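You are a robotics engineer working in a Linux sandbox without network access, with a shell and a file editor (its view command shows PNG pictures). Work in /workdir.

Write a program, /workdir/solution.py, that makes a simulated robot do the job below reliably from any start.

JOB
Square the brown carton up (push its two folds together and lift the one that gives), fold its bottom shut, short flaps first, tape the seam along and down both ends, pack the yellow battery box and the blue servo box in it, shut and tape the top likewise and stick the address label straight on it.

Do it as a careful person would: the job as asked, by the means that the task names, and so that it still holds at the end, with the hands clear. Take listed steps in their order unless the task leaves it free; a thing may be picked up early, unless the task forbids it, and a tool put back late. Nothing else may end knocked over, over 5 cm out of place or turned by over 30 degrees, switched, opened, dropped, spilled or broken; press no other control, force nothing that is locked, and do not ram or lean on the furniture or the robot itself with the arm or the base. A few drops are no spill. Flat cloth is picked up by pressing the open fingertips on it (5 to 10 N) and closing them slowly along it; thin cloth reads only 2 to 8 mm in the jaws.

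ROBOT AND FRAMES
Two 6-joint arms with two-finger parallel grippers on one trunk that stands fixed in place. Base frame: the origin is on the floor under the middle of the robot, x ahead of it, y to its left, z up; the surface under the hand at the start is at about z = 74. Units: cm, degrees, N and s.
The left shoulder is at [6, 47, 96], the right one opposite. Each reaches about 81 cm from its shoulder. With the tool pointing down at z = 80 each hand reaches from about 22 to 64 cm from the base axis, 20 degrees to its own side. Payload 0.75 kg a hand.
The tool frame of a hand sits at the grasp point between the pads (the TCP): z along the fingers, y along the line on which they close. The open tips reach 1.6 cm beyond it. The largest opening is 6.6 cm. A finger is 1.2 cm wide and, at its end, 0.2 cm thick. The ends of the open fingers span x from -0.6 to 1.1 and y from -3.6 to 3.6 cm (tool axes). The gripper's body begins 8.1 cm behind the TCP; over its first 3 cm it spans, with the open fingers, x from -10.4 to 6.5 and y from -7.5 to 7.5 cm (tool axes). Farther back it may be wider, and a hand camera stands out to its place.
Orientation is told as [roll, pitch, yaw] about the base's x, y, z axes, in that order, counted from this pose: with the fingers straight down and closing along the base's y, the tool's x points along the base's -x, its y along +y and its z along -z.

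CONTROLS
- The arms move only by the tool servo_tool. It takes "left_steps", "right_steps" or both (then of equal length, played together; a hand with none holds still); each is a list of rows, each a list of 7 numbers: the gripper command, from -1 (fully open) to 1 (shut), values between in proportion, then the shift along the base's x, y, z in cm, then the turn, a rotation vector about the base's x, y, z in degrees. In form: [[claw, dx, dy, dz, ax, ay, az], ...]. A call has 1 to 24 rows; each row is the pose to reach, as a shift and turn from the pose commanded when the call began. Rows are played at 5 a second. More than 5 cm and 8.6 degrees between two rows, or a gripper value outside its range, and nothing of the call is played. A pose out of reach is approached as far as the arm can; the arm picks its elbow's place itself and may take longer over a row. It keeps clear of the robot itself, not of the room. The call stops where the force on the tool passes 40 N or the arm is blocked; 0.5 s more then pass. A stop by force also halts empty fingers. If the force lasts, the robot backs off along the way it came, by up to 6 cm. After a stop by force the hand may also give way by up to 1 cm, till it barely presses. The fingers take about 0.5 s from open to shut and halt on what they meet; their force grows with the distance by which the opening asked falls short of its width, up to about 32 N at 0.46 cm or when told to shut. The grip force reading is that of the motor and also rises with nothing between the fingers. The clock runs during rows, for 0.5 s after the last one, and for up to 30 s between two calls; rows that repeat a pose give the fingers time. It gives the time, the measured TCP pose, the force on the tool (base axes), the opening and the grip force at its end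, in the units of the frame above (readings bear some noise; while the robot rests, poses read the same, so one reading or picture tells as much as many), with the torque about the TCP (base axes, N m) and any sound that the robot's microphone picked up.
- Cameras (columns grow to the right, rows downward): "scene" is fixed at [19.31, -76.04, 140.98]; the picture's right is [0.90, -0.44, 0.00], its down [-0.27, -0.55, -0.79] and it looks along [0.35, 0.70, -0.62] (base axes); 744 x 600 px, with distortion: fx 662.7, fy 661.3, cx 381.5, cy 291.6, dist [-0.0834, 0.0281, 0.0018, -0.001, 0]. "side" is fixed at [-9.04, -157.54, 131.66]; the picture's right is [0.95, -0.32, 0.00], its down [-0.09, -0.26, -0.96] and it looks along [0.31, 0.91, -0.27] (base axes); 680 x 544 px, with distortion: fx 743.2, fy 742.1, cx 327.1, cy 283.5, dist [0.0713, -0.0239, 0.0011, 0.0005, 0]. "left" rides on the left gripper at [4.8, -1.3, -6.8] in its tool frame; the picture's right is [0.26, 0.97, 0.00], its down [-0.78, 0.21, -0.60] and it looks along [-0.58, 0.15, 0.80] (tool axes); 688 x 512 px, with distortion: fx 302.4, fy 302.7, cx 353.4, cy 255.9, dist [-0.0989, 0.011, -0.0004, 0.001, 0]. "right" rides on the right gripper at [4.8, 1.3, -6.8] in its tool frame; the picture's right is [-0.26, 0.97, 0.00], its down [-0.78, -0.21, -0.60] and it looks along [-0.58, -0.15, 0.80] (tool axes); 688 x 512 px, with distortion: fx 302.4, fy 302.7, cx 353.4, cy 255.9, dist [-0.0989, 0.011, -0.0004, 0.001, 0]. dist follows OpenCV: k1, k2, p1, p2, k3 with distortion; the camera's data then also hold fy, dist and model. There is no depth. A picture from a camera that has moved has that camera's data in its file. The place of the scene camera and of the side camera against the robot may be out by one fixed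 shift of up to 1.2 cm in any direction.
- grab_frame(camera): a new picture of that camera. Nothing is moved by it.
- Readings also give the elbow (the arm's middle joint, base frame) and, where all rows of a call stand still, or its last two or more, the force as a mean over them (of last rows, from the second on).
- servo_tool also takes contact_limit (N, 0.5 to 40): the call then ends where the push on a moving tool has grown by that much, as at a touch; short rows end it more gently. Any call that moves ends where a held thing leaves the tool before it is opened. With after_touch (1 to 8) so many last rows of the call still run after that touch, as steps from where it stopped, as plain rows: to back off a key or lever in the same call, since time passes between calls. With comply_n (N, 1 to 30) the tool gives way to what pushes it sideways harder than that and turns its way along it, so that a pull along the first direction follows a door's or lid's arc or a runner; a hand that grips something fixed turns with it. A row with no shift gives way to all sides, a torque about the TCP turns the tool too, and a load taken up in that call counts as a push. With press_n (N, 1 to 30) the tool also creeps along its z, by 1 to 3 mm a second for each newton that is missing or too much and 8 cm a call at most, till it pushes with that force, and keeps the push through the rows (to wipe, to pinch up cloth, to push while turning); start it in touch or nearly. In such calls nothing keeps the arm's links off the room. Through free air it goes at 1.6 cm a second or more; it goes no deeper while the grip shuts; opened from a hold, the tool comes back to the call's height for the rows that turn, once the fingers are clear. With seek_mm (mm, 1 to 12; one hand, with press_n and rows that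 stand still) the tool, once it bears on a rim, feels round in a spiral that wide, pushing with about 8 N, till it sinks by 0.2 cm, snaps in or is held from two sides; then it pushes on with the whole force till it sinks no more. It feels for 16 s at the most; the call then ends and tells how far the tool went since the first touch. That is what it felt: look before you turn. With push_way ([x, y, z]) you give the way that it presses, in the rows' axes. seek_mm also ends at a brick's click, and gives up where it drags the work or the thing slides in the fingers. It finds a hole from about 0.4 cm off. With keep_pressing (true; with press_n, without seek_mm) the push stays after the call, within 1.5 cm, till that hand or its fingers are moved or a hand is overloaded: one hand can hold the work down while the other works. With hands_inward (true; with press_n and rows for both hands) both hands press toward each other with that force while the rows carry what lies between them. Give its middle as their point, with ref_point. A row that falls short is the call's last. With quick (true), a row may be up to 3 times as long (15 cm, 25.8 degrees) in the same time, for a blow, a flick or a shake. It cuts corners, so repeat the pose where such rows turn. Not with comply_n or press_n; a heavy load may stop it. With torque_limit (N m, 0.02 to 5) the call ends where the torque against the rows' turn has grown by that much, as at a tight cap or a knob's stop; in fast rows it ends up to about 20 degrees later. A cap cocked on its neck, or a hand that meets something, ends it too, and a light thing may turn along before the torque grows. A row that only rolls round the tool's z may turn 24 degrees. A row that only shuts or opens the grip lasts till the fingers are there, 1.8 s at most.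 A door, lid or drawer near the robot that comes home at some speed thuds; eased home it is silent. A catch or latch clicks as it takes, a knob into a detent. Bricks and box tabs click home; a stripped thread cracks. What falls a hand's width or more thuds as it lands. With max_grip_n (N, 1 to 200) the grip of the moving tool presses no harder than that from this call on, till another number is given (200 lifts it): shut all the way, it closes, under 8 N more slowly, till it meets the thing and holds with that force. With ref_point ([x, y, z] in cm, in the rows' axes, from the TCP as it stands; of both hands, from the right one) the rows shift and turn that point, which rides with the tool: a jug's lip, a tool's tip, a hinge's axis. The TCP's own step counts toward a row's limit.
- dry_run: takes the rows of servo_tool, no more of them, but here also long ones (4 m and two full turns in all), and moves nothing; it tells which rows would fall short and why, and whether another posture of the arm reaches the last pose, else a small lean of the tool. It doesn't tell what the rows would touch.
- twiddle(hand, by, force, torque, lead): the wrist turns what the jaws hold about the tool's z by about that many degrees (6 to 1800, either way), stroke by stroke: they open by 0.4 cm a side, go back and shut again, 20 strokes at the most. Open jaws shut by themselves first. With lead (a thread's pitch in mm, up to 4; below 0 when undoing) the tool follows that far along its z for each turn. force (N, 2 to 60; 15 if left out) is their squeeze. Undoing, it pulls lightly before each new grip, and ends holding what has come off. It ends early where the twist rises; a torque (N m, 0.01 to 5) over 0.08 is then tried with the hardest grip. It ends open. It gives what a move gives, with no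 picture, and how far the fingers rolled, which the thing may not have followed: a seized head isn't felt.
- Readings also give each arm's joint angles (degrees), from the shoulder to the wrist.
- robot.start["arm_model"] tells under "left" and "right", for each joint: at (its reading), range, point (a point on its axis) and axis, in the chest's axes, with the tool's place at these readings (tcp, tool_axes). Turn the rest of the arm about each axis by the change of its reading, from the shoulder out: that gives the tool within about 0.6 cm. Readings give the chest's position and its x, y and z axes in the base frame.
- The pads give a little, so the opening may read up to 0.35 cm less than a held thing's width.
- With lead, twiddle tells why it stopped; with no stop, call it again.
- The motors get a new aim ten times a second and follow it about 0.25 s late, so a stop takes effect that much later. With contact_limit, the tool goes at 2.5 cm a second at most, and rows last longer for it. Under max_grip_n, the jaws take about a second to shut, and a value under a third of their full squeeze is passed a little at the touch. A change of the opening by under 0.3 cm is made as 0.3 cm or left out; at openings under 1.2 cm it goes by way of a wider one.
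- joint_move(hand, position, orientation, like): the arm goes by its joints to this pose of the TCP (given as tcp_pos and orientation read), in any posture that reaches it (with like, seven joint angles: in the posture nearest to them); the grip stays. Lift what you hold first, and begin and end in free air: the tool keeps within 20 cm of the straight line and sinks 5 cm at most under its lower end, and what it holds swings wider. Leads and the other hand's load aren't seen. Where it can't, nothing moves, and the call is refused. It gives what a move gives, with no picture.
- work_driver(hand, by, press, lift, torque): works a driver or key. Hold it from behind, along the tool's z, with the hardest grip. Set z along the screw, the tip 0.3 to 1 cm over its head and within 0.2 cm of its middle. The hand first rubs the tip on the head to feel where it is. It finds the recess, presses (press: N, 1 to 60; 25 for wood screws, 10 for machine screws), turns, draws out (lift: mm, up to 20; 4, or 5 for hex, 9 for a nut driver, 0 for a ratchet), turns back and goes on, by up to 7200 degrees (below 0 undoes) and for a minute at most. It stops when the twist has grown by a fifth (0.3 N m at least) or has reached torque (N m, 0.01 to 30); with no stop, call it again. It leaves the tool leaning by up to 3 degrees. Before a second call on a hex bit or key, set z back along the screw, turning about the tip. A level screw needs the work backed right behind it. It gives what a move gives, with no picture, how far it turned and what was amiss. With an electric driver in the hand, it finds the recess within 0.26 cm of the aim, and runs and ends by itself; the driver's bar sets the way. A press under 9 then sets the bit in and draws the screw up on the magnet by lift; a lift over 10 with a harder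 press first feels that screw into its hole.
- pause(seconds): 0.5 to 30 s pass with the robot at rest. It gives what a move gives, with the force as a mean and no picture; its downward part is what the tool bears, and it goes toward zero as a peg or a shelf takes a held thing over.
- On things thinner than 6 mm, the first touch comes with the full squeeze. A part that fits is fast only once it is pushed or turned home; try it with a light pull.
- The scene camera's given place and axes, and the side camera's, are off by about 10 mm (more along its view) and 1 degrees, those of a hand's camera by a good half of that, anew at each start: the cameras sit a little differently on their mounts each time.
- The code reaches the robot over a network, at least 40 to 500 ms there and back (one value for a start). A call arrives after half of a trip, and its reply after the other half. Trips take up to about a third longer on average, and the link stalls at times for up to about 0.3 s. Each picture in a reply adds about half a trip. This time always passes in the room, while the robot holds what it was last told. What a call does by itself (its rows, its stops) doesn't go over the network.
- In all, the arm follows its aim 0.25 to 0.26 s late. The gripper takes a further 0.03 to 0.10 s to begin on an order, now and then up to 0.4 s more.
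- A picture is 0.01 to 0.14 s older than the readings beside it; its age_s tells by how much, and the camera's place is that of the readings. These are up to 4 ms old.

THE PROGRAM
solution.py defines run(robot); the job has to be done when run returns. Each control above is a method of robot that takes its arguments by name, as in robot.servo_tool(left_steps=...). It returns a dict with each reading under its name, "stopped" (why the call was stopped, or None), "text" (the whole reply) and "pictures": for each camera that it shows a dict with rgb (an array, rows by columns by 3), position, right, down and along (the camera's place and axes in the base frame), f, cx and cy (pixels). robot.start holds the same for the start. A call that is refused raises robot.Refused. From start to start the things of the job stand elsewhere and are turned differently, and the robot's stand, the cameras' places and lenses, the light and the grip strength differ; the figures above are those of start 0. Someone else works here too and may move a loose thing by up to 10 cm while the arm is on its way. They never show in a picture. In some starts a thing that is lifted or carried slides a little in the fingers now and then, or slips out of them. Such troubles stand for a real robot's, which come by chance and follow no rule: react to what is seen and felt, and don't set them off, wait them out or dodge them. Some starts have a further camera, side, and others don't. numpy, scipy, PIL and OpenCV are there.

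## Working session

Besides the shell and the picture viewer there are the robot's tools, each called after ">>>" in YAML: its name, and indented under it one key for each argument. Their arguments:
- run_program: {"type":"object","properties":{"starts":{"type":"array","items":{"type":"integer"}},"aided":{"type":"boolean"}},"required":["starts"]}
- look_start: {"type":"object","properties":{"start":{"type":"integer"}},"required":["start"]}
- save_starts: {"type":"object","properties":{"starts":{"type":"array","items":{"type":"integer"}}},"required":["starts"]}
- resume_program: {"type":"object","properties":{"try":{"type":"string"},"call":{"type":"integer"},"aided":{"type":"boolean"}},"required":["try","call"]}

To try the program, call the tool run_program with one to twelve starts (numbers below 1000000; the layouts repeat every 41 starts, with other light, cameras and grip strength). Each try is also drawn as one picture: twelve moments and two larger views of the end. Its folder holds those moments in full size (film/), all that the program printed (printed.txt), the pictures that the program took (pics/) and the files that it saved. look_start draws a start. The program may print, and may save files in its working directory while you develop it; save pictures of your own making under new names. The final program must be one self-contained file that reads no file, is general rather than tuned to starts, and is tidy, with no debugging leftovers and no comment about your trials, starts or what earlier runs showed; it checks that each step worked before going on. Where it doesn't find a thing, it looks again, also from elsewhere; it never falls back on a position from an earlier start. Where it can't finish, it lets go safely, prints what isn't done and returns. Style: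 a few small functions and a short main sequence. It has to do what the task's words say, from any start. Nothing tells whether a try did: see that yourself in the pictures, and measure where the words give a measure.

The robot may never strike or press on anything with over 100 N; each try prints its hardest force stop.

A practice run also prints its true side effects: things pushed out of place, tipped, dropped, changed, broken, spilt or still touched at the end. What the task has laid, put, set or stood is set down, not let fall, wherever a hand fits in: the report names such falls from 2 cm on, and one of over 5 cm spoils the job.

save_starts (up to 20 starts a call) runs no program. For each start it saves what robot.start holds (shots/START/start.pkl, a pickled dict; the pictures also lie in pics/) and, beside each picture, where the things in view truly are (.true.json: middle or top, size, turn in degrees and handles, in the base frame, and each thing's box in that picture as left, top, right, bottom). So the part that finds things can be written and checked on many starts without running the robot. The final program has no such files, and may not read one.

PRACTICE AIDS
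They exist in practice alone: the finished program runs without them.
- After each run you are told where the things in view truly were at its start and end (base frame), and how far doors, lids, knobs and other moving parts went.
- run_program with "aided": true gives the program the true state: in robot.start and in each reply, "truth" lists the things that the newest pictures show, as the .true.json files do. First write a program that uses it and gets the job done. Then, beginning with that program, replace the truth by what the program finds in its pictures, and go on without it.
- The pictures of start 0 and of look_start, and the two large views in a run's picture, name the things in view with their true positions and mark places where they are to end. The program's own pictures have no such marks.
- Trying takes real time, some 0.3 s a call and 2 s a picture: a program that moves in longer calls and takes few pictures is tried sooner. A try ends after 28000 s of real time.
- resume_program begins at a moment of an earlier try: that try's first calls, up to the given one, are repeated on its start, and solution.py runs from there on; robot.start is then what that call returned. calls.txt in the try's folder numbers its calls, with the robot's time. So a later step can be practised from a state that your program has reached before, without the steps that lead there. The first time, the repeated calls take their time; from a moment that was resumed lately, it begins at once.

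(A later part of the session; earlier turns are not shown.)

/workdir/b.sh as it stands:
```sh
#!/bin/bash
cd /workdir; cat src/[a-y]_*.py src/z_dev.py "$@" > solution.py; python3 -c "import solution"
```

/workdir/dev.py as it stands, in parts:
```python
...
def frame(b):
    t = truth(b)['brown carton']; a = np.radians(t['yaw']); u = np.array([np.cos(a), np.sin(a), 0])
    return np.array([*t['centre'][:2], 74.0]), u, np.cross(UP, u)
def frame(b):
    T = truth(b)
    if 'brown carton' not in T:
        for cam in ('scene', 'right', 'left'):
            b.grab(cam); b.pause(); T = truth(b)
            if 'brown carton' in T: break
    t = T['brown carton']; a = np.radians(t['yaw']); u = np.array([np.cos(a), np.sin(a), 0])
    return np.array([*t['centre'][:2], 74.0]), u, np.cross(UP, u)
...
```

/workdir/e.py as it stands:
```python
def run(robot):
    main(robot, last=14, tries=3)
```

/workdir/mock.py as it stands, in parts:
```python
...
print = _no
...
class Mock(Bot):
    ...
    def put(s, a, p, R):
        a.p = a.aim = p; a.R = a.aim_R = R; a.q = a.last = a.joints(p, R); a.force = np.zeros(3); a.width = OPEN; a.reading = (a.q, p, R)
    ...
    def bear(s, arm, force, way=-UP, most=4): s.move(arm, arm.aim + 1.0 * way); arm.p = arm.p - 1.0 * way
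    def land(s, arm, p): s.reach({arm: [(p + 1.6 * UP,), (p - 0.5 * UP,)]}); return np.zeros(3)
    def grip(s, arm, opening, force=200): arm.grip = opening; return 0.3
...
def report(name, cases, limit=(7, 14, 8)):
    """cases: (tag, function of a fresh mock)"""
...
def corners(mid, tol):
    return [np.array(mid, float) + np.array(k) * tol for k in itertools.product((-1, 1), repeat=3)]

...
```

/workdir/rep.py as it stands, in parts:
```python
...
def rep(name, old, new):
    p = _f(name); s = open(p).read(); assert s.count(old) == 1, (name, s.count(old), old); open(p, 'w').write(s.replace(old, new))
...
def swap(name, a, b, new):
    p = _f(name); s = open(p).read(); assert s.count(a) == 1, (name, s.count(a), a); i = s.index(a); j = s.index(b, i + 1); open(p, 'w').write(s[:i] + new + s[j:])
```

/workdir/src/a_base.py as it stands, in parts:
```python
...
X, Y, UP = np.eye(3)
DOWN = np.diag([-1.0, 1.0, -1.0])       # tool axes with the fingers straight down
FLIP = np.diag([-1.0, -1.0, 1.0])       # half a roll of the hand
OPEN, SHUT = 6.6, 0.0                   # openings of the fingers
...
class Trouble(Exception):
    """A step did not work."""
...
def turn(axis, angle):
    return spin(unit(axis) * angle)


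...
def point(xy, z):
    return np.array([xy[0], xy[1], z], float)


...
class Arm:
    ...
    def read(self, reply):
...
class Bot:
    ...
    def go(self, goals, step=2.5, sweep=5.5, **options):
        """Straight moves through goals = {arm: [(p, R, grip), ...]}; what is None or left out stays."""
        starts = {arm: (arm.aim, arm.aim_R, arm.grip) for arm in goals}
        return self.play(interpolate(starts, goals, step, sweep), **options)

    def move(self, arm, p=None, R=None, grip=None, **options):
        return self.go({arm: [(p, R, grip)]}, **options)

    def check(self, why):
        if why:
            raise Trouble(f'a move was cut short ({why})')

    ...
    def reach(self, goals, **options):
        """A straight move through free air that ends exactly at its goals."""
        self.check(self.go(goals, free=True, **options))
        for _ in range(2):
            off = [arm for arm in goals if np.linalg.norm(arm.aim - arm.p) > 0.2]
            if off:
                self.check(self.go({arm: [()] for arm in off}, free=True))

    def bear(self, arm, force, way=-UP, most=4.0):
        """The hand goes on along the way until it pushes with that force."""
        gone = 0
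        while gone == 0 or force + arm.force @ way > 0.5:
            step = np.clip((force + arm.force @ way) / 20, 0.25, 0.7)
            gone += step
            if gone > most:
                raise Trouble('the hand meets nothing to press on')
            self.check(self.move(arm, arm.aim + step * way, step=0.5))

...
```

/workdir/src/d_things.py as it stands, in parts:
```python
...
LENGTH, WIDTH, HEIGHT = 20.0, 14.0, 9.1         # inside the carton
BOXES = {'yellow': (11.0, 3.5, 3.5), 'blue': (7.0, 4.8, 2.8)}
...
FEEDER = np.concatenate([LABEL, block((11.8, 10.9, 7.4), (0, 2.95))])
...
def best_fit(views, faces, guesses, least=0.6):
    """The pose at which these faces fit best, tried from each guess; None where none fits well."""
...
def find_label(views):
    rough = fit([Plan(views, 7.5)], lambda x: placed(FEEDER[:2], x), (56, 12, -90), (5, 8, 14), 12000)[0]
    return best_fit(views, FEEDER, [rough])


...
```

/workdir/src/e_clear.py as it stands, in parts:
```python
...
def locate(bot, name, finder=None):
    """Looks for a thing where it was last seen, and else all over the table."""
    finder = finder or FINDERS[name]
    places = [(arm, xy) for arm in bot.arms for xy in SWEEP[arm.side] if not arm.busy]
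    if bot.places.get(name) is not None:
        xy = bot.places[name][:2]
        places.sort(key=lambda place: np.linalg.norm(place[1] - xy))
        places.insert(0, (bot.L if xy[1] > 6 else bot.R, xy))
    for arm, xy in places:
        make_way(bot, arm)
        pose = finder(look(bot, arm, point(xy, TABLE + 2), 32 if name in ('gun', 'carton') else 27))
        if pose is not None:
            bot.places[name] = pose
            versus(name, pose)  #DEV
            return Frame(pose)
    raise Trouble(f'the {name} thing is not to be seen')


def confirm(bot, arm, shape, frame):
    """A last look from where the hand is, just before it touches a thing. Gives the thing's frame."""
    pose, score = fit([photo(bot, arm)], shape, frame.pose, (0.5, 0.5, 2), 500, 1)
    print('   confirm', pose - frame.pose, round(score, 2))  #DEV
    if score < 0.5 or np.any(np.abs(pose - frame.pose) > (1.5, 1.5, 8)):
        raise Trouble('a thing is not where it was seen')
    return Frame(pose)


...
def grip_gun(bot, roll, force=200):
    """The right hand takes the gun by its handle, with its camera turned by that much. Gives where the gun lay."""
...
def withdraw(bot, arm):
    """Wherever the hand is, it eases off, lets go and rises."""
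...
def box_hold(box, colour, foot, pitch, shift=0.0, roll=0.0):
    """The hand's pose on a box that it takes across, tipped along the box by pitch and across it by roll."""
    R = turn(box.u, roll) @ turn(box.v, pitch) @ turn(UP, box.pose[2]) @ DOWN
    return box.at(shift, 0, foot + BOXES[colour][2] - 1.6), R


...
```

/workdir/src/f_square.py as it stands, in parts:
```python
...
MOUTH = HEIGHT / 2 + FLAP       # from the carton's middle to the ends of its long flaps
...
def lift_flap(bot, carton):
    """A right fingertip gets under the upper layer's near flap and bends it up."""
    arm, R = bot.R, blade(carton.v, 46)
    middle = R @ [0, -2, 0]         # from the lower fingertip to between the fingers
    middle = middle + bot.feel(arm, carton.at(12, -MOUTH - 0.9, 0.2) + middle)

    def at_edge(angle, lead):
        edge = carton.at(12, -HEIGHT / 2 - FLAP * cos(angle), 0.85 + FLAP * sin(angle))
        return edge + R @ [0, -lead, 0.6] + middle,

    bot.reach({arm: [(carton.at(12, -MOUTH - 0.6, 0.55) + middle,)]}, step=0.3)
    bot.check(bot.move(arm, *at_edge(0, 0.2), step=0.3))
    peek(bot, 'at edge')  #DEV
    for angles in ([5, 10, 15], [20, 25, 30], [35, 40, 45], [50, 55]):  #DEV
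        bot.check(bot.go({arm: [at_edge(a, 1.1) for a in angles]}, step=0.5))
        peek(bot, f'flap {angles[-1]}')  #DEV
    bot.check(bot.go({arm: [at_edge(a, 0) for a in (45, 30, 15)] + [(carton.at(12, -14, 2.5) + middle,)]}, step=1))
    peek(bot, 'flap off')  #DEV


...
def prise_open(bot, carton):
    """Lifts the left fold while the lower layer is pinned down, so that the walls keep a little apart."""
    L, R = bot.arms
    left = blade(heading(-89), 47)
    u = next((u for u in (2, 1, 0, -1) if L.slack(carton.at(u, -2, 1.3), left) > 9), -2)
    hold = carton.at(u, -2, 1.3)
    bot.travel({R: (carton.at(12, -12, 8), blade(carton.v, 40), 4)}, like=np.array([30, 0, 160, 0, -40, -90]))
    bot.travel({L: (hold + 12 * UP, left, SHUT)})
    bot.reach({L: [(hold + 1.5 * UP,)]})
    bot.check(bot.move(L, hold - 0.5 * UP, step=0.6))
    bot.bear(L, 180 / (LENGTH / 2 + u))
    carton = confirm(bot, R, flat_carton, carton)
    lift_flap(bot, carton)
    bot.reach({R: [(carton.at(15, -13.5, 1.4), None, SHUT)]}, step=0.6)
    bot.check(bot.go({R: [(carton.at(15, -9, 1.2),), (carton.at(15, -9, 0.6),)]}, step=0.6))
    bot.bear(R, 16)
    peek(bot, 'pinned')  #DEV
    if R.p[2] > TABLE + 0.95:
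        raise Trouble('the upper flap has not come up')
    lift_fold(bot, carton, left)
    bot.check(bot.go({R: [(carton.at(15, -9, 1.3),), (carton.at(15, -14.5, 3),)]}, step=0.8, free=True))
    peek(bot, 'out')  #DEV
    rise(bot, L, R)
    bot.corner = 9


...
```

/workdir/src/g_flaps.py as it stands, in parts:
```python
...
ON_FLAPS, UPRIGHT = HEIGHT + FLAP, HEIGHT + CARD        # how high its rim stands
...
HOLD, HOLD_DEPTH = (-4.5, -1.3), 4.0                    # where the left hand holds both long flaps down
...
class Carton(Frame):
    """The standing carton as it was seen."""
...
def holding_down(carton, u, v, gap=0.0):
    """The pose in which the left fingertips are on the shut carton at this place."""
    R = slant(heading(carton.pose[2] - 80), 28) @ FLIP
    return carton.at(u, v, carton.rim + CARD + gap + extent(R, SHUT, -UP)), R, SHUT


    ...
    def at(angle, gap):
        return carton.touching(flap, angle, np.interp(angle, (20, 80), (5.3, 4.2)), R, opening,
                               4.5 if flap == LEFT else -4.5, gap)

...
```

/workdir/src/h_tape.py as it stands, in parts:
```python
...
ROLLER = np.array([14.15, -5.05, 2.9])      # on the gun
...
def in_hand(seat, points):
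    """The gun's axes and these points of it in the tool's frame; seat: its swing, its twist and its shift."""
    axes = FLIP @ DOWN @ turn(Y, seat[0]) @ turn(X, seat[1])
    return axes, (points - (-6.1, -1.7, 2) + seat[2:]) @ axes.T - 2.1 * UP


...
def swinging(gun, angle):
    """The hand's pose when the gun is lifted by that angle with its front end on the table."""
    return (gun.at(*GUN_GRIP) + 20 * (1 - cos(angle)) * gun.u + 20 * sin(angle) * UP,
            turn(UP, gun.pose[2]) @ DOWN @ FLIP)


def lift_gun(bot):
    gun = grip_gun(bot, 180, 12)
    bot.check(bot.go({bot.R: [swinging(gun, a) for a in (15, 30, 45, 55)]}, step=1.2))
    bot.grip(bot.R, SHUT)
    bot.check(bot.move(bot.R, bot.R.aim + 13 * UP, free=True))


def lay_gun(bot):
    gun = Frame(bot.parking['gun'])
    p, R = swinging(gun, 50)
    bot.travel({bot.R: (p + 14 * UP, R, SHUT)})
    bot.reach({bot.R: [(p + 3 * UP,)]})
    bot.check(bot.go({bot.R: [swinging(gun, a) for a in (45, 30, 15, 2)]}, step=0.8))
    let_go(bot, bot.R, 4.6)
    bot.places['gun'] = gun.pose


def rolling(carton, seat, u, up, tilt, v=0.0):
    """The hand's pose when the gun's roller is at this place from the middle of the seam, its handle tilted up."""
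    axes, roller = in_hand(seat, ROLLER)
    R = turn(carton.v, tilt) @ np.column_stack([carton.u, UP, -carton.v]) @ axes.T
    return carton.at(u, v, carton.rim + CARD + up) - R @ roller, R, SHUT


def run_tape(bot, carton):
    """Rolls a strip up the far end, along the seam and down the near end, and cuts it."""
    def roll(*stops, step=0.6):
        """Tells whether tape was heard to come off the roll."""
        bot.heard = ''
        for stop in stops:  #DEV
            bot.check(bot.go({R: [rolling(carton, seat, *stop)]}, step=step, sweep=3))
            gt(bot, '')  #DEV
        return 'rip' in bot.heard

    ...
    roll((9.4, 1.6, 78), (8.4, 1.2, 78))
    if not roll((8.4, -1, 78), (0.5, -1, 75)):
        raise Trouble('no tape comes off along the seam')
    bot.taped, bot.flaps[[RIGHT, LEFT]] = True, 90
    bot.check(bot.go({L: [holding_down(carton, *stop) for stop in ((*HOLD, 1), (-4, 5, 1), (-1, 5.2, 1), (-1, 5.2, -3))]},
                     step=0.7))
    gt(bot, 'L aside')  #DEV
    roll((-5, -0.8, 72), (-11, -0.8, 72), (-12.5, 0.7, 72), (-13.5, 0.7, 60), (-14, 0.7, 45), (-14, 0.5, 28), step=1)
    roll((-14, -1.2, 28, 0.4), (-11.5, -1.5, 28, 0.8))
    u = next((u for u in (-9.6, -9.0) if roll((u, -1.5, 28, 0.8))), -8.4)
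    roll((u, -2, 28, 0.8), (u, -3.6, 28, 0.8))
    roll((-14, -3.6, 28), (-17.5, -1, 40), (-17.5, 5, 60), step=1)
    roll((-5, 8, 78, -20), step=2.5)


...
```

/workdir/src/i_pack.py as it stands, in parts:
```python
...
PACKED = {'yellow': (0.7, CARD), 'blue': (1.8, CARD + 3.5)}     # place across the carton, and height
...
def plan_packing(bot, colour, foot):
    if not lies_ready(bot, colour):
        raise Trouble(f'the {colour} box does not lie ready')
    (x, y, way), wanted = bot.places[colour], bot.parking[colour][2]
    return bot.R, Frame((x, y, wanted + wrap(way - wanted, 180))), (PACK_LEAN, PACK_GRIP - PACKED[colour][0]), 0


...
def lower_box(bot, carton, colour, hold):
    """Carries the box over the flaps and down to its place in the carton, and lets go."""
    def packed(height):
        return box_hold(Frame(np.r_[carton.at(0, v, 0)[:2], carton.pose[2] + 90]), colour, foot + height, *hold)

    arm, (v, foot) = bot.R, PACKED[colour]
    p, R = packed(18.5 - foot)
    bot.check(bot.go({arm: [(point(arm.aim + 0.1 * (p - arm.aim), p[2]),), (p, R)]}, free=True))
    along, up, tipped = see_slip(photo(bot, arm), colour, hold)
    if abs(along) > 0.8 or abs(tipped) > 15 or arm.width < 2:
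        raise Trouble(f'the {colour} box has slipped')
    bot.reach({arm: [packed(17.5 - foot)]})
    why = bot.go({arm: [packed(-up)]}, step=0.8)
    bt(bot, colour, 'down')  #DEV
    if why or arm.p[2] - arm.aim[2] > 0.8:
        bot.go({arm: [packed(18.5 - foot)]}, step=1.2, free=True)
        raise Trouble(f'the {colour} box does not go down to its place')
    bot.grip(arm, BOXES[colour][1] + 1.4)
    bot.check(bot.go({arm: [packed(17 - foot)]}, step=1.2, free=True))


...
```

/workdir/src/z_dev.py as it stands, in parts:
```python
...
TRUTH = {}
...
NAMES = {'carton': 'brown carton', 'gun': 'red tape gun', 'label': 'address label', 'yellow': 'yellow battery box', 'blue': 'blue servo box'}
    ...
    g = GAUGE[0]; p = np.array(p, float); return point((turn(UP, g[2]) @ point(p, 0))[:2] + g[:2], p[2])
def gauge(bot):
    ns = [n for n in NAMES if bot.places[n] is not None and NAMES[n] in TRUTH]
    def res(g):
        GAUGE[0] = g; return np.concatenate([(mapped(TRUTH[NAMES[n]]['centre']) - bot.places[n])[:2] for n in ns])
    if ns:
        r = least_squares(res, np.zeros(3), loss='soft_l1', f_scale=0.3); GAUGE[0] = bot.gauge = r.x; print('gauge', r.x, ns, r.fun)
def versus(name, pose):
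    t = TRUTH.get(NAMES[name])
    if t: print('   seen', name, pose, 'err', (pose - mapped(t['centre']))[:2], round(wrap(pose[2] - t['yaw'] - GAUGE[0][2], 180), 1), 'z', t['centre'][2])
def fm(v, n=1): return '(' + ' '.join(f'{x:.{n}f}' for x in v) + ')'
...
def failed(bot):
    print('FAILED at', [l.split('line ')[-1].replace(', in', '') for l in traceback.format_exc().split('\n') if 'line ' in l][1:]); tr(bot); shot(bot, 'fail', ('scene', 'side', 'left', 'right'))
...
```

```bash
cd /workdir && cut -c1-170 runs/115_start139/log.txt | sed -n '19,45p'; echo ......; cut -c1-170 runs/115_start145/log.txt | awk '/== 2 /,/== 3 /' ; cut -c1-170 runs/115_start145/log.txt | awk '/== 9 /,/== 10 /';  cut -c1-170 runs/115_start145/log.txt | awk '/== 12 /,/hang/'
```

```text
== 2 moving the boxes aside (t=247)
   fits [35.66 -0.54  5.25] 1.77 [1.77 0.46 1.77 0.43]
   seen yellow [35.66 -0.54  5.25] err [-0.02 -0.11] 0.2 z 75.7
   grasp [(np.float64(0.3), 'right', (0, 0.0), 0), (np.float64(0.6), 'right', (0, 0.0), 0)]
   fits [35.64 -0.49  5.13] 1.72 [1.72 1.72]
    ![95] stopped in row 7 (right hand): the held thing left the tool; the commanded pose is now the stopped in row 7 (right hand): the held thing left the tool; the comm
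a move was cut short (stopped in row 7 (right hand): the held thing left the tool; the commanded pose is now the measured one)
FAILED at ['1030 park_boxes', '1018 park_box', '981 pick_box', '306 check']
[95]  R(-14.1 -19.4 6.1) lag(0.0 0.0 0.0) F(-0 0 0) lw=2 lsr=7 C(50.4 -17.6 74.2) -100 t0
   fits [35.6  -0.51  5.26] 1.83 [1.83 0.46 1.83 0.46]
   seen yellow [35.6  -0.51  5.26] err [-0.09  0.02] 0.2 z 75.7
   grasp [(np.float64(0.3), 'right', (0, 0.0), 0), (np.float64(0.6), 'right', (0, 0.0), 0)]
   fits [35.56 -0.52  5.14] 1.66 [1.66 1.66]
   landed right -0.21 aim -0.16 F 1.8 2.4
   fits [35.78  9.03  4.03] 1.62 [1.62 1.62]
   seen blue [35.78  9.03  4.03] err [-0.03 -0.05] -0.0 z 75.4
   grasp [(np.float64(3.9), 'right', (-30, -1.05), 0), (np.float64(4.0), 'right', (30, 1.05), 0)]
   fits [35.78  8.99  4.12] 1.44 [1.44 1.44]
   landed right -0.03 aim -0.16 F 1.2 10.1
CKPT s2 call 152 time 394.8
== 3 squaring the carton up (t=395)
   fits [  50.2   -17.65 -100.01    3.7     2.87] 0.85 [  50.21  -17.63 -100.06    3.67    2.77] 0.85
[160] seen R(6.9 -9.5 18.3) lag(0.0 0.0 0.1) F(5 -4 -1) lw=2 lsr=7 C(50.4 -17.6 74.2) -100 t0
[164] pressed R(11.9 0.2 1.2) lag(0.1 -0.2 -1.0) F(5 -6 22) lw=2 lsr=7 C(50.4 -17.6 74.2) -100 t0
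[167] dragged R(10.8 -5.3 1.3) lag(-0.1 -0.9 -1.1) F(9 -0 14) lw=2 lsr=7 C(50.4 -17.6 74.2) -100 t0
CKPT s2 call 169 time 437.5
   fits [ 36.9  -16.62 -59.35   3.57   2.76] 0.82 [ 36.73 -16.69 -59.11   2.01  -2.19] 0.83
......
== 2 moving the boxes aside (t=221)
   fits [ 29.66   9.36 130.53] 1.54 [1.54 1.54]
   seen blue [ 29.66   9.36 130.53] err [-0.11 -0.02] -0.7 z 75.4
   grasp [(np.float64(2.6), 'right', (-15, -1.05), 0), (np.float64(2.8), 'right', (15, 1.05), 0)]
   fits [ 29.75   9.44 130.69] 1.29 [1.28 1.29]
    ![101] stopped in row 6 (right hand): the held thing left the tool; the commanded pose is now the stopped in row 6 (right hand): the held thing left the tool; the com
a move was cut short (stopped in row 6 (right hand): the held thing left the tool; the commanded pose is now the measured one)
FAILED at ['1030 park_boxes', '1018 park_box', '981 pick_box', '306 check']
[101]  R(-18.7 1.1 5.4) lag(0.0 0.0 0.0) F(9 -7 0) lw=2 lsr=7 C(30.8 -10.5 74.2) -81 t0
   fits [ 30.18   8.88 131.88] 1.54 [1.54 1.54]
   seen blue [ 30.18   8.88 131.88] err [-0.09  0.  ] -0.4 z 75.4
   grasp [(np.float64(1.6), 'right', (-15, 0.0), 0), (np.float64(1.8), 'right', (15, 0.0), 0)]
   fits [ 30.26   8.97 132.01] 1.27 [1.27 1.27]
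   landed right 0.09 aim -0.16 F 2.5 14.5
   fits [38.02 10.49 88.38] 1.71 [1.71 0.96 1.71 0.92]
   seen yellow [38.02 10.49 88.38] err [-0.04 -0.02] 0.1 z 75.7
   grasp [(np.float64(2.7), 'right', (-30, 0.0), 0), (np.float64(3.2), 'right', (30, 0.0), 0)]
   fits [38.04 10.47 88.42] 1.36 [1.36 1.36]
   landed right 0.23 aim -0.16 F 1.4 9.4
CKPT s2 call 166 time 401.9
== 3 squaring the carton up (t=402)
== 9 packing the blue box (t=1333)
   standing [ 36.73 -11.53 -55.15  91.22   1.06   3.27  -0.1    0.39] 0.86
[669] seen C(31.2 -15.9 78.7) 125 t90
   fits [ 35.23 -43.    85.9 ] 1.54 [1.54 1.54]
   seen blue [ 35.23 -43.    85.9 ] err [-0.45  0.1 ] -0.3 z 75.4
   fits [ 35.26 -42.9   86.17] 1.48 [1.48 1.48]
   slip [  0.24   0.03  -1.47 -32.37] 1.1
the blue box has slipped
FAILED at ['1786 pack_blue', '1771 pack_box', '1743 lower_box']
[685]  ftf=1 C(33.1 -3.2 78.7) 131 t90
   standing [ 39.93 -21.06 -88.66  88.1    4.09  13.28  84.94  -2.15] 0.52
[700] seen R(-7.0 -9.8 24.2) lag(-0.2 -0.4 0.0) F(5 -3 -0) ftf=1 C(33.1 -3.2 78.7) 131 t90
   standing [ 38.22   1.69 -49.12  92.43   2.73   1.89   1.78  -0.53] 0.93
[703] seen R(-1.0 -14.4 22.7) lag(0.1 0.2 -0.1) F(-5 4 -1) ftf=1 C(33.1 -3.2 78.7) 131 t90
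[710] turned R(8.4 -17.1 13.4) lag(0.2 0.0 -0.0) F(-3 4 10) C(31.1 -15.9 78.7) 126 t90
   standing [ 36.52 -11.44 -54.38  92.71   1.24   2.12   1.39   1.62] 0.84
[721] seen R(-8.5 -9.6 23.6) lag(-0.1 0.0 0.3) F(4 -3 -0) C(31.1 -15.9 78.7) 126 t90
   fits [ 33.39 -44.02  86.43] 1.52 [1.52 1.52]
   seen blue [ 33.39 -44.02  86.43] err [-0.39  0.08] -0.8 z 75.4
   fits [ 33.4  -43.88  86.53] 1.50 [1.5 1.5]
   slip [-0.01 -0.02  0.   -3.72] 1.4
[738] down R(-0.0 3.2 5.3) lag(0.0 -0.0 -0.2) F(-0 2 2) C(31.1 -15.9 78.7) 126 t90
      box (1.0 2.0 5.5) -35 3 age 0
   fits [ 37.85 -10.46  35.27] 1.46 [1.46 1.46]
   packed at [ -0.03   1.64 -74.  ] [ 37.85 -10.46  35.27]
CKPT s9 call 744 time 1511.6
== 10 folding the short top flaps (t=1512)
== 12 sticking the label on (t=1958)
   standing [ 36.36 -11.89 -18.84  92.31  90.   102.26  90.   104.7 ] 0.84
[981] seen btf=91 ftf=90 ltf=99 rtf=101 C(34.6 -18.7 78.7) 161 t90
   stuck [ 0.2  -3.34] 0.0 0.51
   fits [ 47.74  10.39 -70.71] 0.88 [0.88 0.88]
   seen label [ 47.74  10.39 -70.71] err [-2.62 -0.97] -0.9 z 81.5
   confirm [3.1  1.24 0.97] 0.89
a thing is not where it was seen
FAILED at ['1890 stick_label', '1800 take_label', '846 confirm']
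[996]  L(-2.6 19.7 7.8) lag(-0.1 0.1 0.1) F(5 -7 -0) btf=91 ftf=90 ltf=99 rtf=101 C(34.6 -18.7 78.7) 161 t90
   standing [ 36.33 -11.94 -17.97  91.64  90.   102.26  90.   104.7 ] 0.84
[1015] seen btf=91 ftf=90 ltf=99 rtf=101 C(34.6 -18.7 78.7) 161 t90
   stuck [-0.68 -3.2 ] -1.2 0.51
   fits [ 50.21  11.3  -70.14] 1.46 [0.76 1.46]
   seen label [ 50.21  11.3  -70.14] err [-0.15 -0.06] -0.4 z 81.5
   confirm [ 0.52  0.24 -0.02] 0.99
[1032] shut L(47.1 10.1 82.0) lag(-0.0 0.1 -0.2) F(-2 -0 3) w 0.0 q(63 52 82 -80 72 40) label(50.5 11.4 82.1) -69.8 t0 age 0 {'size': [7.6, 11.4, 0.0], 'foot_top_z': [81.
CKPT s11 call 1035 time 2108.9
   standing [ 36.36 -11.81 -19.01  92.66  90.   102.26  90.   104.7 ] 0.91
[1043] seen L(-6.1 16.9 20.9) lag(-0.1 0.1 -0.9) F(2 -2 -2) btf=91 ftf=90 ltf=99 rtf=101 C(34.6 -18.7 78.7) 161 t90
   hang [ 0.43  0.1   0.11 16.82] 0.92
```

```bash
cd /workdir && ls runs/115_start145 | grep -v "png\|\.pk" ; ls runs/115_start145/pics | head -5; head -c 600 runs/115_start145/printed.txt; cat s.py; cat rep.py; cat o.py; sed -n 1,60p mock.py
```

```text
calls.txt
film
log.txt
pics
printed.txt
solution.py
000_left.json
000_left.png
000_right.json
000_right.png
000_scene.json
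"""summary of a run's logs: s.py [run]"""
import sys, glob, re
n = sys.argv[1] if len(sys.argv) > 1 else max(int(d.split('/')[-1].split('_')[0]) for d in glob.glob('/workdir/runs/*'))
for d in sorted(glob.glob(f'/workdir/runs/{int(n):03}_*')):
    try: L = open(d + '/log.txt').read().split('\n')
    except OSError: continue
    print('###', d.split('/')[-1], L[-2][:40]); step = 0; extra = []
    for i, l in enumerate(L):
        if l.startswith('=='): step = int(l.split()[1])
        if l.startswith('FAILED'): print(f'  s{step} {L[i-1][:110]} <- {" ".join(re.findall(r"[a-z_]+", l[10:])[-3:])} {L[i+1].split("]")[0]}]')
        elif l.startswith('BUG'): print('  BUG', *[x for x in L[i:] if x.strip()][-4:], sep='\n    ')
        elif '![' in l and 'stopped' in l and not ('held thing' in l and step in (5, 10)) and not (i + 2 < len(L) and L[i + 2].startswith('FAILED')): print(f'  s{step}', l.strip()[:110])
        elif '![' in l and 'heard' in l and re.sub(r'rip|heard|[^a-z]', '', l) not in ('', 'snap'): print(f'  s{step}', l.strip()[:110])
        elif l.startswith('   tape'):
            extra.append('/'.join(re.findall(r'-?\d+\.\d', l.split('] [')[1].replace('float64', ''))))
        elif l.startswith('   stuck') and float(l.split()[-1]) > 0.9: extra.append(l.strip())
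    def low(tag): 
        v = [float(l.split()[-1]) for l in L if l.startswith('   ' + tag)]; return f'{tag} {min(v):.2f}' if v else ''
    print('  ', 'drags', sum(' dragged' in l for l in L), 'prises', sum(' pinned' in l for l in L), 'pushes', sum('closed in' in l for l in L), 'creases', sum('] closed 0' in l or '] closed 1' in l for l in L), 'snaps', sum(l.count('snap') for l in L), *[low(t) for t in ('standing', 'seat', 'confirm', 'hang')], 'tape', *extra)
"""rep(file, old, new): exact unique replacement; cut(file, marker, new): replace from marker to the end; swap(file, a, b, new): from a up to b"""
def _f(name):
    import glob; (p,) = glob.glob(f'/workdir/src/{name}*.py'); return p
def rep(name, old, new):
    p = _f(name); s = open(p).read(); assert s.count(old) == 1, (name, s.count(old), old); open(p, 'w').write(s.replace(old, new))
def cut(name, marker, new):
    p = _f(name); s = open(p).read(); assert s.count(marker) == 1, (name, s.count(marker), marker); open(p, 'w').write(s[:s.index(marker)] + new)
def swap(name, a, b, new):
    p = _f(name); s = open(p).read(); assert s.count(a) == 1, (name, s.count(a), a); i = s.index(a); j = s.index(b, i + 1); open(p, 'w').write(s[:i] + new + s[j:])
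import glob,sys,json
exec(''.join(open(f).read() for f in sorted(glob.glob('/workdir/src/?_*.py')))); print=builtins.print
"""kinematic mock: perfect tracking; records joint slack, wrist pitch and joint speed per source line"""
exec(open('/workdir/o.py').read())
import inspect
def _no(*a, **k): pass
peek = tr = gt = ct = bt = lt = shot = keep = ck = versus = _no
_print = print
print = _no
class FakeRobot:
    calls = 0
    class Refused(Exception): pass
class Mock(Bot):
    def __init__(s, label=(60, 15, -90)):
        s.robot = FakeRobot(); s.places = dict(label=np.array(label, float), gun=np.array([45, -58, 0.]), yellow=np.array([48, -43, 20.]), blue=np.array([35, -43, 85.]), home=np.array([45, -40, 0.]))
        s.parking = {k: tuple(s.places[k]) for k in ('gun', 'yellow', 'blue')}
        s.corner, s.flaps, s.rim, s.taped, s.heard, s.rec = 2, np.zeros(4), None, False, '', []
        s.L, s.R = s.arms = Arm('left'), Arm('right')
        for a in s.arms: s.put(a, np.array(ASIDE[a.side], float), DOWN)
    def put(s, a, p, R):
        a.p = a.aim = p; a.R = a.aim_R = R; a.q = a.last = a.joints(p, R); a.force = np.zeros(3); a.width = OPEN; a.reading = (a.q, p, R)
    def pause(s, *a): pass
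    def bend_wrist(s, arm, end):
        A = arm.arc(end, 30); b = A[:, 4] * np.sign(end[4]); q = A[b >= min(10, b[-1])][0]; s.put(arm, *arm.forward(q)); arm.q = q; s.hops = getattr(s, 'hops', 0) + 1
    def play(s, paths, **o):
        where = [f'{f.function}:{f.lineno}' for f in inspect.stack(0)[1:6] if f.function not in ('go', 'move', 'reach', 'travel', 'land', 'feel', 'bear', 'grip', 'come_down', 'let_go', 'rise', 'pinch')][0]
        free = any(f.function == 'travel' for f in inspect.stack(0)[1:3])
        for a, path in paths.items():
            for p, R, g in interpolate({a: (a.aim, a.aim_R, a.grip)}, {a: path}, 0.5, 1.5)[a] if not free else path:
                q = a.joints(p, R, a.q)
                if q is None: s.rec.append((where, a.side[0], -99, 99, 0, a.q, 0)); raise Trouble('beyond reach ' + where)
                sl = np.minimum(q - JOINT_MIN, JOINT_MAX - q); w = np.linalg.norm(p - 21.6 * R[:, 2] - a.shoulder)
                H = hand_points(p, R); guard = np.maximum(H[:, 0] - 17, H[:, 2] - 83).min()
                s.rec.append((where, a.side[0], sl.min(), 99 if free else abs(q[4]), 0 if free else np.abs(q - a.q).max(), q, guard)); a.q = q
            a.p = a.aim = p; a.R = a.aim_R = R; a.grip = g
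        s.heard = 'rip'
    def bear(s, arm, force, way=-UP, most=4): s.move(arm, arm.aim + 1.0 * way); arm.p = arm.p - 1.0 * way
    def land(s, arm, p): s.reach({arm: [(p + 1.6 * UP,), (p - 0.5 * UP,)]}); return np.zeros(3)
    def grip(s, arm, opening, force=200): arm.grip = opening; return 0.3
def confirm(bot, arm, shape, frame): return frame
def see_seat(bot): return SEAT
def report(name, cases, limit=(7, 14, 8)):
    """cases: (tag, function of a fresh mock)"""
    worst = {}
    for tag, f in cases:
        b = Mock()
        try: f(b)
        except Trouble as t: worst.setdefault(('TROUBLE ' + str(t), ''), [(-99, tag, 0), (99, tag, 0), (0, tag, 0), (99, tag, 0), 0])[4] += 1
        for where, side, sl, q5, step, q, guard in b.rec:
            w = worst.setdefault((where, side), [(99,), (99,), (0,), (99,), 0])
            if sl < w[0][0]: w[0] = (sl, tag, q)
            if q5 < w[1][0]: w[1] = (q5, tag, q)
            if step > w[2][0]: w[2] = (step, tag, q)
            if guard < w[3][0]: w[3] = (guard, tag, q)
    _print('##', name)
    for (where, side), w in worst.items():
        if where.startswith('TROUBLE'): _print('  ', where, w[4], w[0][1]); continue
        out = [f'{n} {x[0]:.0f} @{x[1]} q{fm(x[2], 0)}' for n, x, bad in zip(('slack', 'q5', 'step', 'guard'), w, (w[0][0] < limit[0], w[1][0] < limit[1], w[2][0] > limit[2], w[3][0] < 2.5)) if bad]
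        if out: _print('  ', where, side, ' | '.join(out[:2]))
def corners(mid, tol):
    return [np.array(mid, float) + np.array(k) * tol for k in itertools.product((-1, 1), repeat=3)]
```

```bash
cd /workdir && cut -c1-200 runs/115_start131/log.txt | awk '/== 3 /,/== 4 /' | grep -B4 -A12 "40 N\|passed\|force" | head -40; grep -h "at edge\|landed right" runs/115_start*/log.txt | grep -B1 "at edge" | grep -v "^--" | sed -e 's/L([^R]*R(/R(/' | cut -c1-100
```

```text
[159] seen R(6.8 -9.5 18.4) lag(0.0 0.1 -0.1) F(-1 8 -1) lw=2 C(38.9 -7.9 74.2) -60 t0
   hop [ 44.14   8.43 142.52  21.86 -10.46 -77.89] [ 44.1   8.5 142.3  22.3 -10.  -78.4] time_s: 400.1 left_tcp_pos: [27.75, 42.19, 105.91] left_orientation: [0.9, -1.9,
   confirm [ 0.51 -0.32  1.23] 0.55
   landed right 0.11 aim -0.38 F 3.7 21.6
    ![186] stopped in row 1 (right hand): the force on the tool passed its limit at 40 N (the reading
a move was cut short (stopped in row 1 (right hand): the force on the tool passed its limit at 40 N (the readings are from after the stop); the commanded pose is now the measured one)
FAILED at ['1221 square_up', '1154 prise_open', '1112 lift_flap', '341 reach', '306 check']
[186]  L(3.1 -1.9 1.3) lag(-1.1 -0.1 -1.9) F(2 1 3) R(12.8 -9.7 2.7) lag(0.0 0.0 0.0) F(-0 -5 8) lw=2 C(39.5 -8.6 74.2) -58 t0
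   hop [ 39.79   0.78 135.36  11.49  12.35 -88.74] [ 39.9   2.6 136.   11.8  12.1 -88.8] time_s: 450.0 left_tcp_pos: [38.25, -7.84, 98.11] left_orientation: [-44.0, -0.8
   fits [ 39.18  -8.42 -58.8    1.96  -1.74] 0.79 [ 39.23  -8.42 -58.89   1.75  -1.14] 0.80
[209] seen R(6.9 -9.5 18.5) lag(-0.0 0.1 -0.1) F(-1 6 -2) lw=2 C(39.5 -8.6 74.2) -58 t0
   hop [ 41.09   8.89 141.75  16.24  -9.64 -76.  ] [ 41.    9.  141.3  15.2  -8.6 -75.2] time_s: 487.2 left_tcp_pos: [27.37, 42.12, 105.9] left_orientation: [1.1, -1.0, 
   confirm [ 0.74 -0.56  1.2 ] 0.53
   landed right 0.13 aim -0.38 F -6.7 11.3
[238] at edge L(3.2 -1.9 1.2) lag(-1.2 -0.1 -2.2) F(-7 1 14) R(13.1 -9.4 2.0) lag(-0.1 0.5 0.1) F(0 -19 16) lw=2 C(39.5 -8.6 74.2) -58 t0
[240] flap 15 L(3.2 -1.8 1.3) lag(-1.2 -0.2 -2.2) F(-6 2 13) R(13.2 -8.9 3.4) lag(-0.2 0.8 1.1) F(1 -6 -12) bbf=-13 btf=-2 lw=2 C(39.5 -8.6 74.2) -58 t0
[242] flap 30 L(3.3 -1.8 1.3) lag(-1.3 -0.2 -2.2) F(-4 2 12) R(13.3 -8.3 5.0) lag(-0.3 0.9 1.2) F(1 -6 -12) bbf=-26 btf=-2 lw=2 C(39.5 -8.6 74.2) -58 t0
[244] flap 45 L(3.2 -1.7 1.3) lag(-1.2 -0.3 -2.2) F(-4 2 13) R(13.3 -7.1 6.6) lag(-0.3 0.8 1.1) F(1 -7 -9) bbf=-42 btf=-2 lw=2 C(39.5 -8.6 74.2) -58 t0
   landed right 0.21 aim -0.38 F 6.8 23.7
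[235] at edge R(13.1 -9.5 1.8) lag(-0.0 0.5 0.3) F(1 -10 6) lw=2 C(39.7 -8.4 74.2) -61 t0
   landed right 0.1 aim -0.38 F 3.4 22.4
[234] at edge R(12.9 -9.5 2.1) lag(-0.0 -0.1 -0.0) F(1 -8 -3) lw=2 C(43.5 -22.1 74.2) -83 t0
   landed right 0.13 aim -0.38 F -6.7 11.3
[238] at edge R(13.1 -9.4 2.0) lag(-0.1 0.5 0.1) F(0 -19 16) lw=2 C(39.5 -8.6 74.2) -58 t0
   landed right 0.07 aim -0.16 F 2.9 25.5
[218] at edge R(13.1 -9.8 1.8) lag(0.0 0.3 0.2) F(0 -7 4) lw=2 C(39.2 -8.8 74.2) -59 t0
   landed right 0.08 aim -0.16 F 4.0 17.3
[223] at edge R(12.6 -10.1 1.9) lag(0.1 0.1 0.1) F(1 -4 4) lw=2 C(38.6 -8.3 74.2) -57 t0
   landed right 0.08 aim -0.38 F 2.9 19.7
[219] at edge R(13.0 -9.9 1.8) lag(-0.1 0.3 0.3) F(0 -6 4) lw=2 lsr=7 C(39.4 -9.1 74.2) -62 t0
   landed right 0.03 aim -0.38 F 6.2 21.8
[191] at edge R(12.9 -9.8 1.8) lag(-0.1 0.1 0.2) F(1 -4 3) lw=2 C(39.3 -11.0 74.2) -60 t0
   landed right -0.1 aim -0.38 F 0.7 21.6
[186] at edge R(12.9 -10.0 1.7) lag(0.1 0.1 0.1) F(-0 -4 -6) lw=2 C(34.0 -12.9 74.2) -53 t0
   landed right 0.1 aim -0.38 F 5.4 19.1
[249] at edge R(12.5 -9.6 2.0) lag(0.2 0.1 0.0) F(0 -9 6) lw=2 C(39.2 -8.0 74.2) -61 t0
```

```bash
cd /workdir && cat > /tmp/ed.py <<'EOF'
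exec(open('/workdir/rep.py').read())
swap('a_', "    def bear(self, arm, force", "    def land(", '''    def bear(self, arm, force):
        """The hand goes on down until it pushes with that force, or nearly so where the arm is soft."""
        gone = 0
        while gone == 0 or (gone < 3.5 and arm.force[2] < force - 0.5):
            step = np.clip((force - arm.force[2]) / 20, 0.25, 0.7)
            gone += step
            self.check(self.move(arm, arm.aim - step * UP, step=0.5))
        if arm.force[2] < force / 2:
            raise Trouble('the hand meets nothing to press on')

''')
rep('f_', "bot.bear(L, 180 / (LENGTH / 2 + u))", "bot.bear(L, 17 - u)")
rep('f_', "    bot.reach({arm: [(carton.at(12, -MOUTH - 0.6, 0.55) + middle,)]}, step=0.3)\n    bot.check(bot.move(arm, *at_edge(0, 0.2), step=0.3))",
          "    bot.check(bot.go({arm: [(carton.at(12, -MOUTH - 0.6, 0.6) + middle,), at_edge(0, 0.25)]}, step=0.3))")
rep('e_', "if score < 0.5 or np.any(np.abs(pose - frame.pose)", "if score < 0.4 or np.any(np.abs(pose - frame.pose)")
rep('d_', "    return best_fit(views, FEEDER, [rough])", "    return best_fit(views, FEEDER, [rough + shift for shift in (0, 2.5 * X, -2.5 * X, 2.5 * Y, -2.5 * Y)])")
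rep('h_', '''def rolling(carton, seat, u, up, tilt, v=0.0):
    """The hand's pose when the gun's roller is at this place from the middle of the seam, its handle tilted up."""
    axes, roller = in_hand(seat, ROLLER)
    R = turn(carton.v, tilt) @ np.column_stack([carton.u, UP, -carton.v]) @ axes.T''',
'''def rolling(carton, seat, u, up, tilt, v=0.0, skew=0.0):
    """The hand's pose when the gun's roller is at this place from the middle of the seam, its handle tilted up."""
    axes, roller = in_hand(seat, ROLLER)
    R = turn(UP, skew) @ turn(carton.v, tilt) @ np.column_stack([carton.u, UP, -carton.v]) @ axes.T''')
swap('h_', "    roll((-14, -1.2, 28, 0.4)", "    roll((-5, 8, 78, -20)", '''    askew = 28, 0.9, 5      # pushed against the wall, the gun yields in the fingers by about that much
    roll((-14, -1.2, *askew), (-11.5, -1.3, *askew))
    u = next((u for u in (-9.7, -9.1) if roll((u, -1.3, *askew))), -8.5)
    end = -3.6 if carton.rim == ON_FLAPS else -2.8
    roll((u, -1.8, *askew), (u - 0.2 * -1, end, *askew))
    roll((-14, end, *askew), (-17.5, -1, 40), (-17.5, 5, 60), step=1)
''')
rep('h_', "(u - 0.2 * -1, end, *askew)", "(u + 0.2, end, *askew)")
swap('h_', "def lift_gun(bot):", "def lay_gun(", '''def lift_gun(bot):
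    """The right hand lifts the gun in a light grip, so that it swings into its seat, and again if it slips out."""
    for _ in range(3):
        try:
            gun = grip_gun(bot, 180, 12)
            bot.check(bot.go({bot.R: [swinging(gun, a) for a in (15, 30, 45, 55)]}, step=1.2))
            bot.grip(bot.R, SHUT)
            bot.check(bot.move(bot.R, bot.R.aim + 13 * UP, free=True))
            return
        except Trouble as trouble:
            print(trouble)
            failed(bot)  #DEV
            withdraw(bot, bot.R)
    raise Trouble('the gun does not stay in the fingers')


''')
swap('i_', "    arm, (v, foot) = bot.R, PACKED[colour]\n", "    why = bot.go(", '''    arm, (v, foot) = bot.R, PACKED[colour]
    p, R = packed(21 - foot)
    for stop in ((point(arm.aim + 0.1 * (p - arm.aim), p[2]),), (p, R)):
        bot.check(bot.go({arm: [stop]}, free=True))
        along, up, tipped = see_slip(photo(bot, arm), colour, hold)
        if abs(along) > 0.9 or abs(up) > 1 or abs(tipped) > 15 or arm.width < 2:
            raise Trouble(f'the {colour} box has slipped')
    bot.reach({arm: [packed(17.5 - foot)]})
''')
rep('i_', "bot.go({arm: [packed(18.5 - foot)]}, step=1.2, free=True)", "bot.go({arm: [packed(21 - foot)]}, step=1.2, free=True)")
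rep('e_', "            bot.places[name] = pose\n            versus(name, pose)  #DEV", "            versus(name, pose, bot.places.get(name))  #DEV\n            bot.places[name] = pose")
rep('z_', "def versus(name, pose):\n    t = TRUTH.get(NAMES[name])\n", "def versus(name, pose, was):\n    t = TRUTH.get(NAMES[name])\n    if was is not None and np.linalg.norm((pose - was)[:2]) > 2: print('MOVED?', name, was, pose)\n")
rep('z_', "def gauge(bot):\n", "def gauge(bot):\n    for t in bot.robot.start.get('truth') or []:\n        d = np.subtract(TRUTH[t['name'].replace('brown carton ', '')]['centre'], t['centre'])\n        if np.linalg.norm(d) > 0.5: print('MOVED early', t['name'], d)\n")
EOF
python3 /tmp/ed.py && python3 - <<'EOF'
import re
s=open('/workdir/s.py').read()
s=s.replace("        elif l.startswith('BUG')","        elif l.startswith('MOVED'): print(f'  s{step}', l[:110])\n        elif l.startswith('   slip') and (max(map(abs, map(float, re.findall(r'-?\\d+\\.\\d*', l)[:3]))) > 0.6): print(f'  s{step}', l[:110])\n        elif l.startswith('BUG')")
open('/workdir/s.py','w').write(s)
s=open('/workdir/mock.py').read()
s=s.replace("def bear(s, arm, force, way=-UP, most=4): s.move(arm, arm.aim + 1.0 * way); arm.p = arm.p - 1.0 * way","def bear(s, arm, force): s.move(arm, arm.aim - UP); arm.p = arm.p + UP").replace("def land(s, arm, p):","def land(s, arm, p, most=1):")
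s+="\n" 
open('/workdir/mock.py','w').write(s)
EOF
cat > /tmp/m1.py <<'EOF'
exec(open('/workdir/mock.py').read())
def photo(*a): return None
def see_slip(*a): return 0, 0, 0
def tape(pose, rim):
    def f(b):
        c = Carton(np.r_[pose, 90, 90, 90, 90, 90], rim); b.put(b.L, *holding_down(c, *HOLD)[:2]); b.put(b.R, np.array([42,-58,95.]), DOWN @ FLIP); b.R.grip = SHUT; run_tape(b, c)
    return f
report('tape', [(fm(p) + str(rim), tape(p, rim)) for rim in (ON_FLAPS, UPRIGHT) for m in ((36.7, -11.7, -20), (35.5, -15, -20)) for p in corners(m, (1, 1, 4))])
def pack(pose, colour):
    def f(b):
        c = Carton(np.r_[pose, 90, 0, 0, 0, 0], UPRIGHT); arm, box, hold, roll = plan_packing(b, colour, 0); p, R = box_hold(box, colour, 0, *hold); b.put(b.R, p + 4.5 * UP, R); lower_box(b, c, colour, hold)
    return f
report('pack', [(fm(p) + c, pack(p, c)) for c in BOXES for m in ((36.7, -11.7, -56), (35, -13, -56)) for p in corners(m, (1, 1, 4))])
EOF
python3 /tmp/m1.py; ./b.sh e.py
```

```text
## tape
## pack
```

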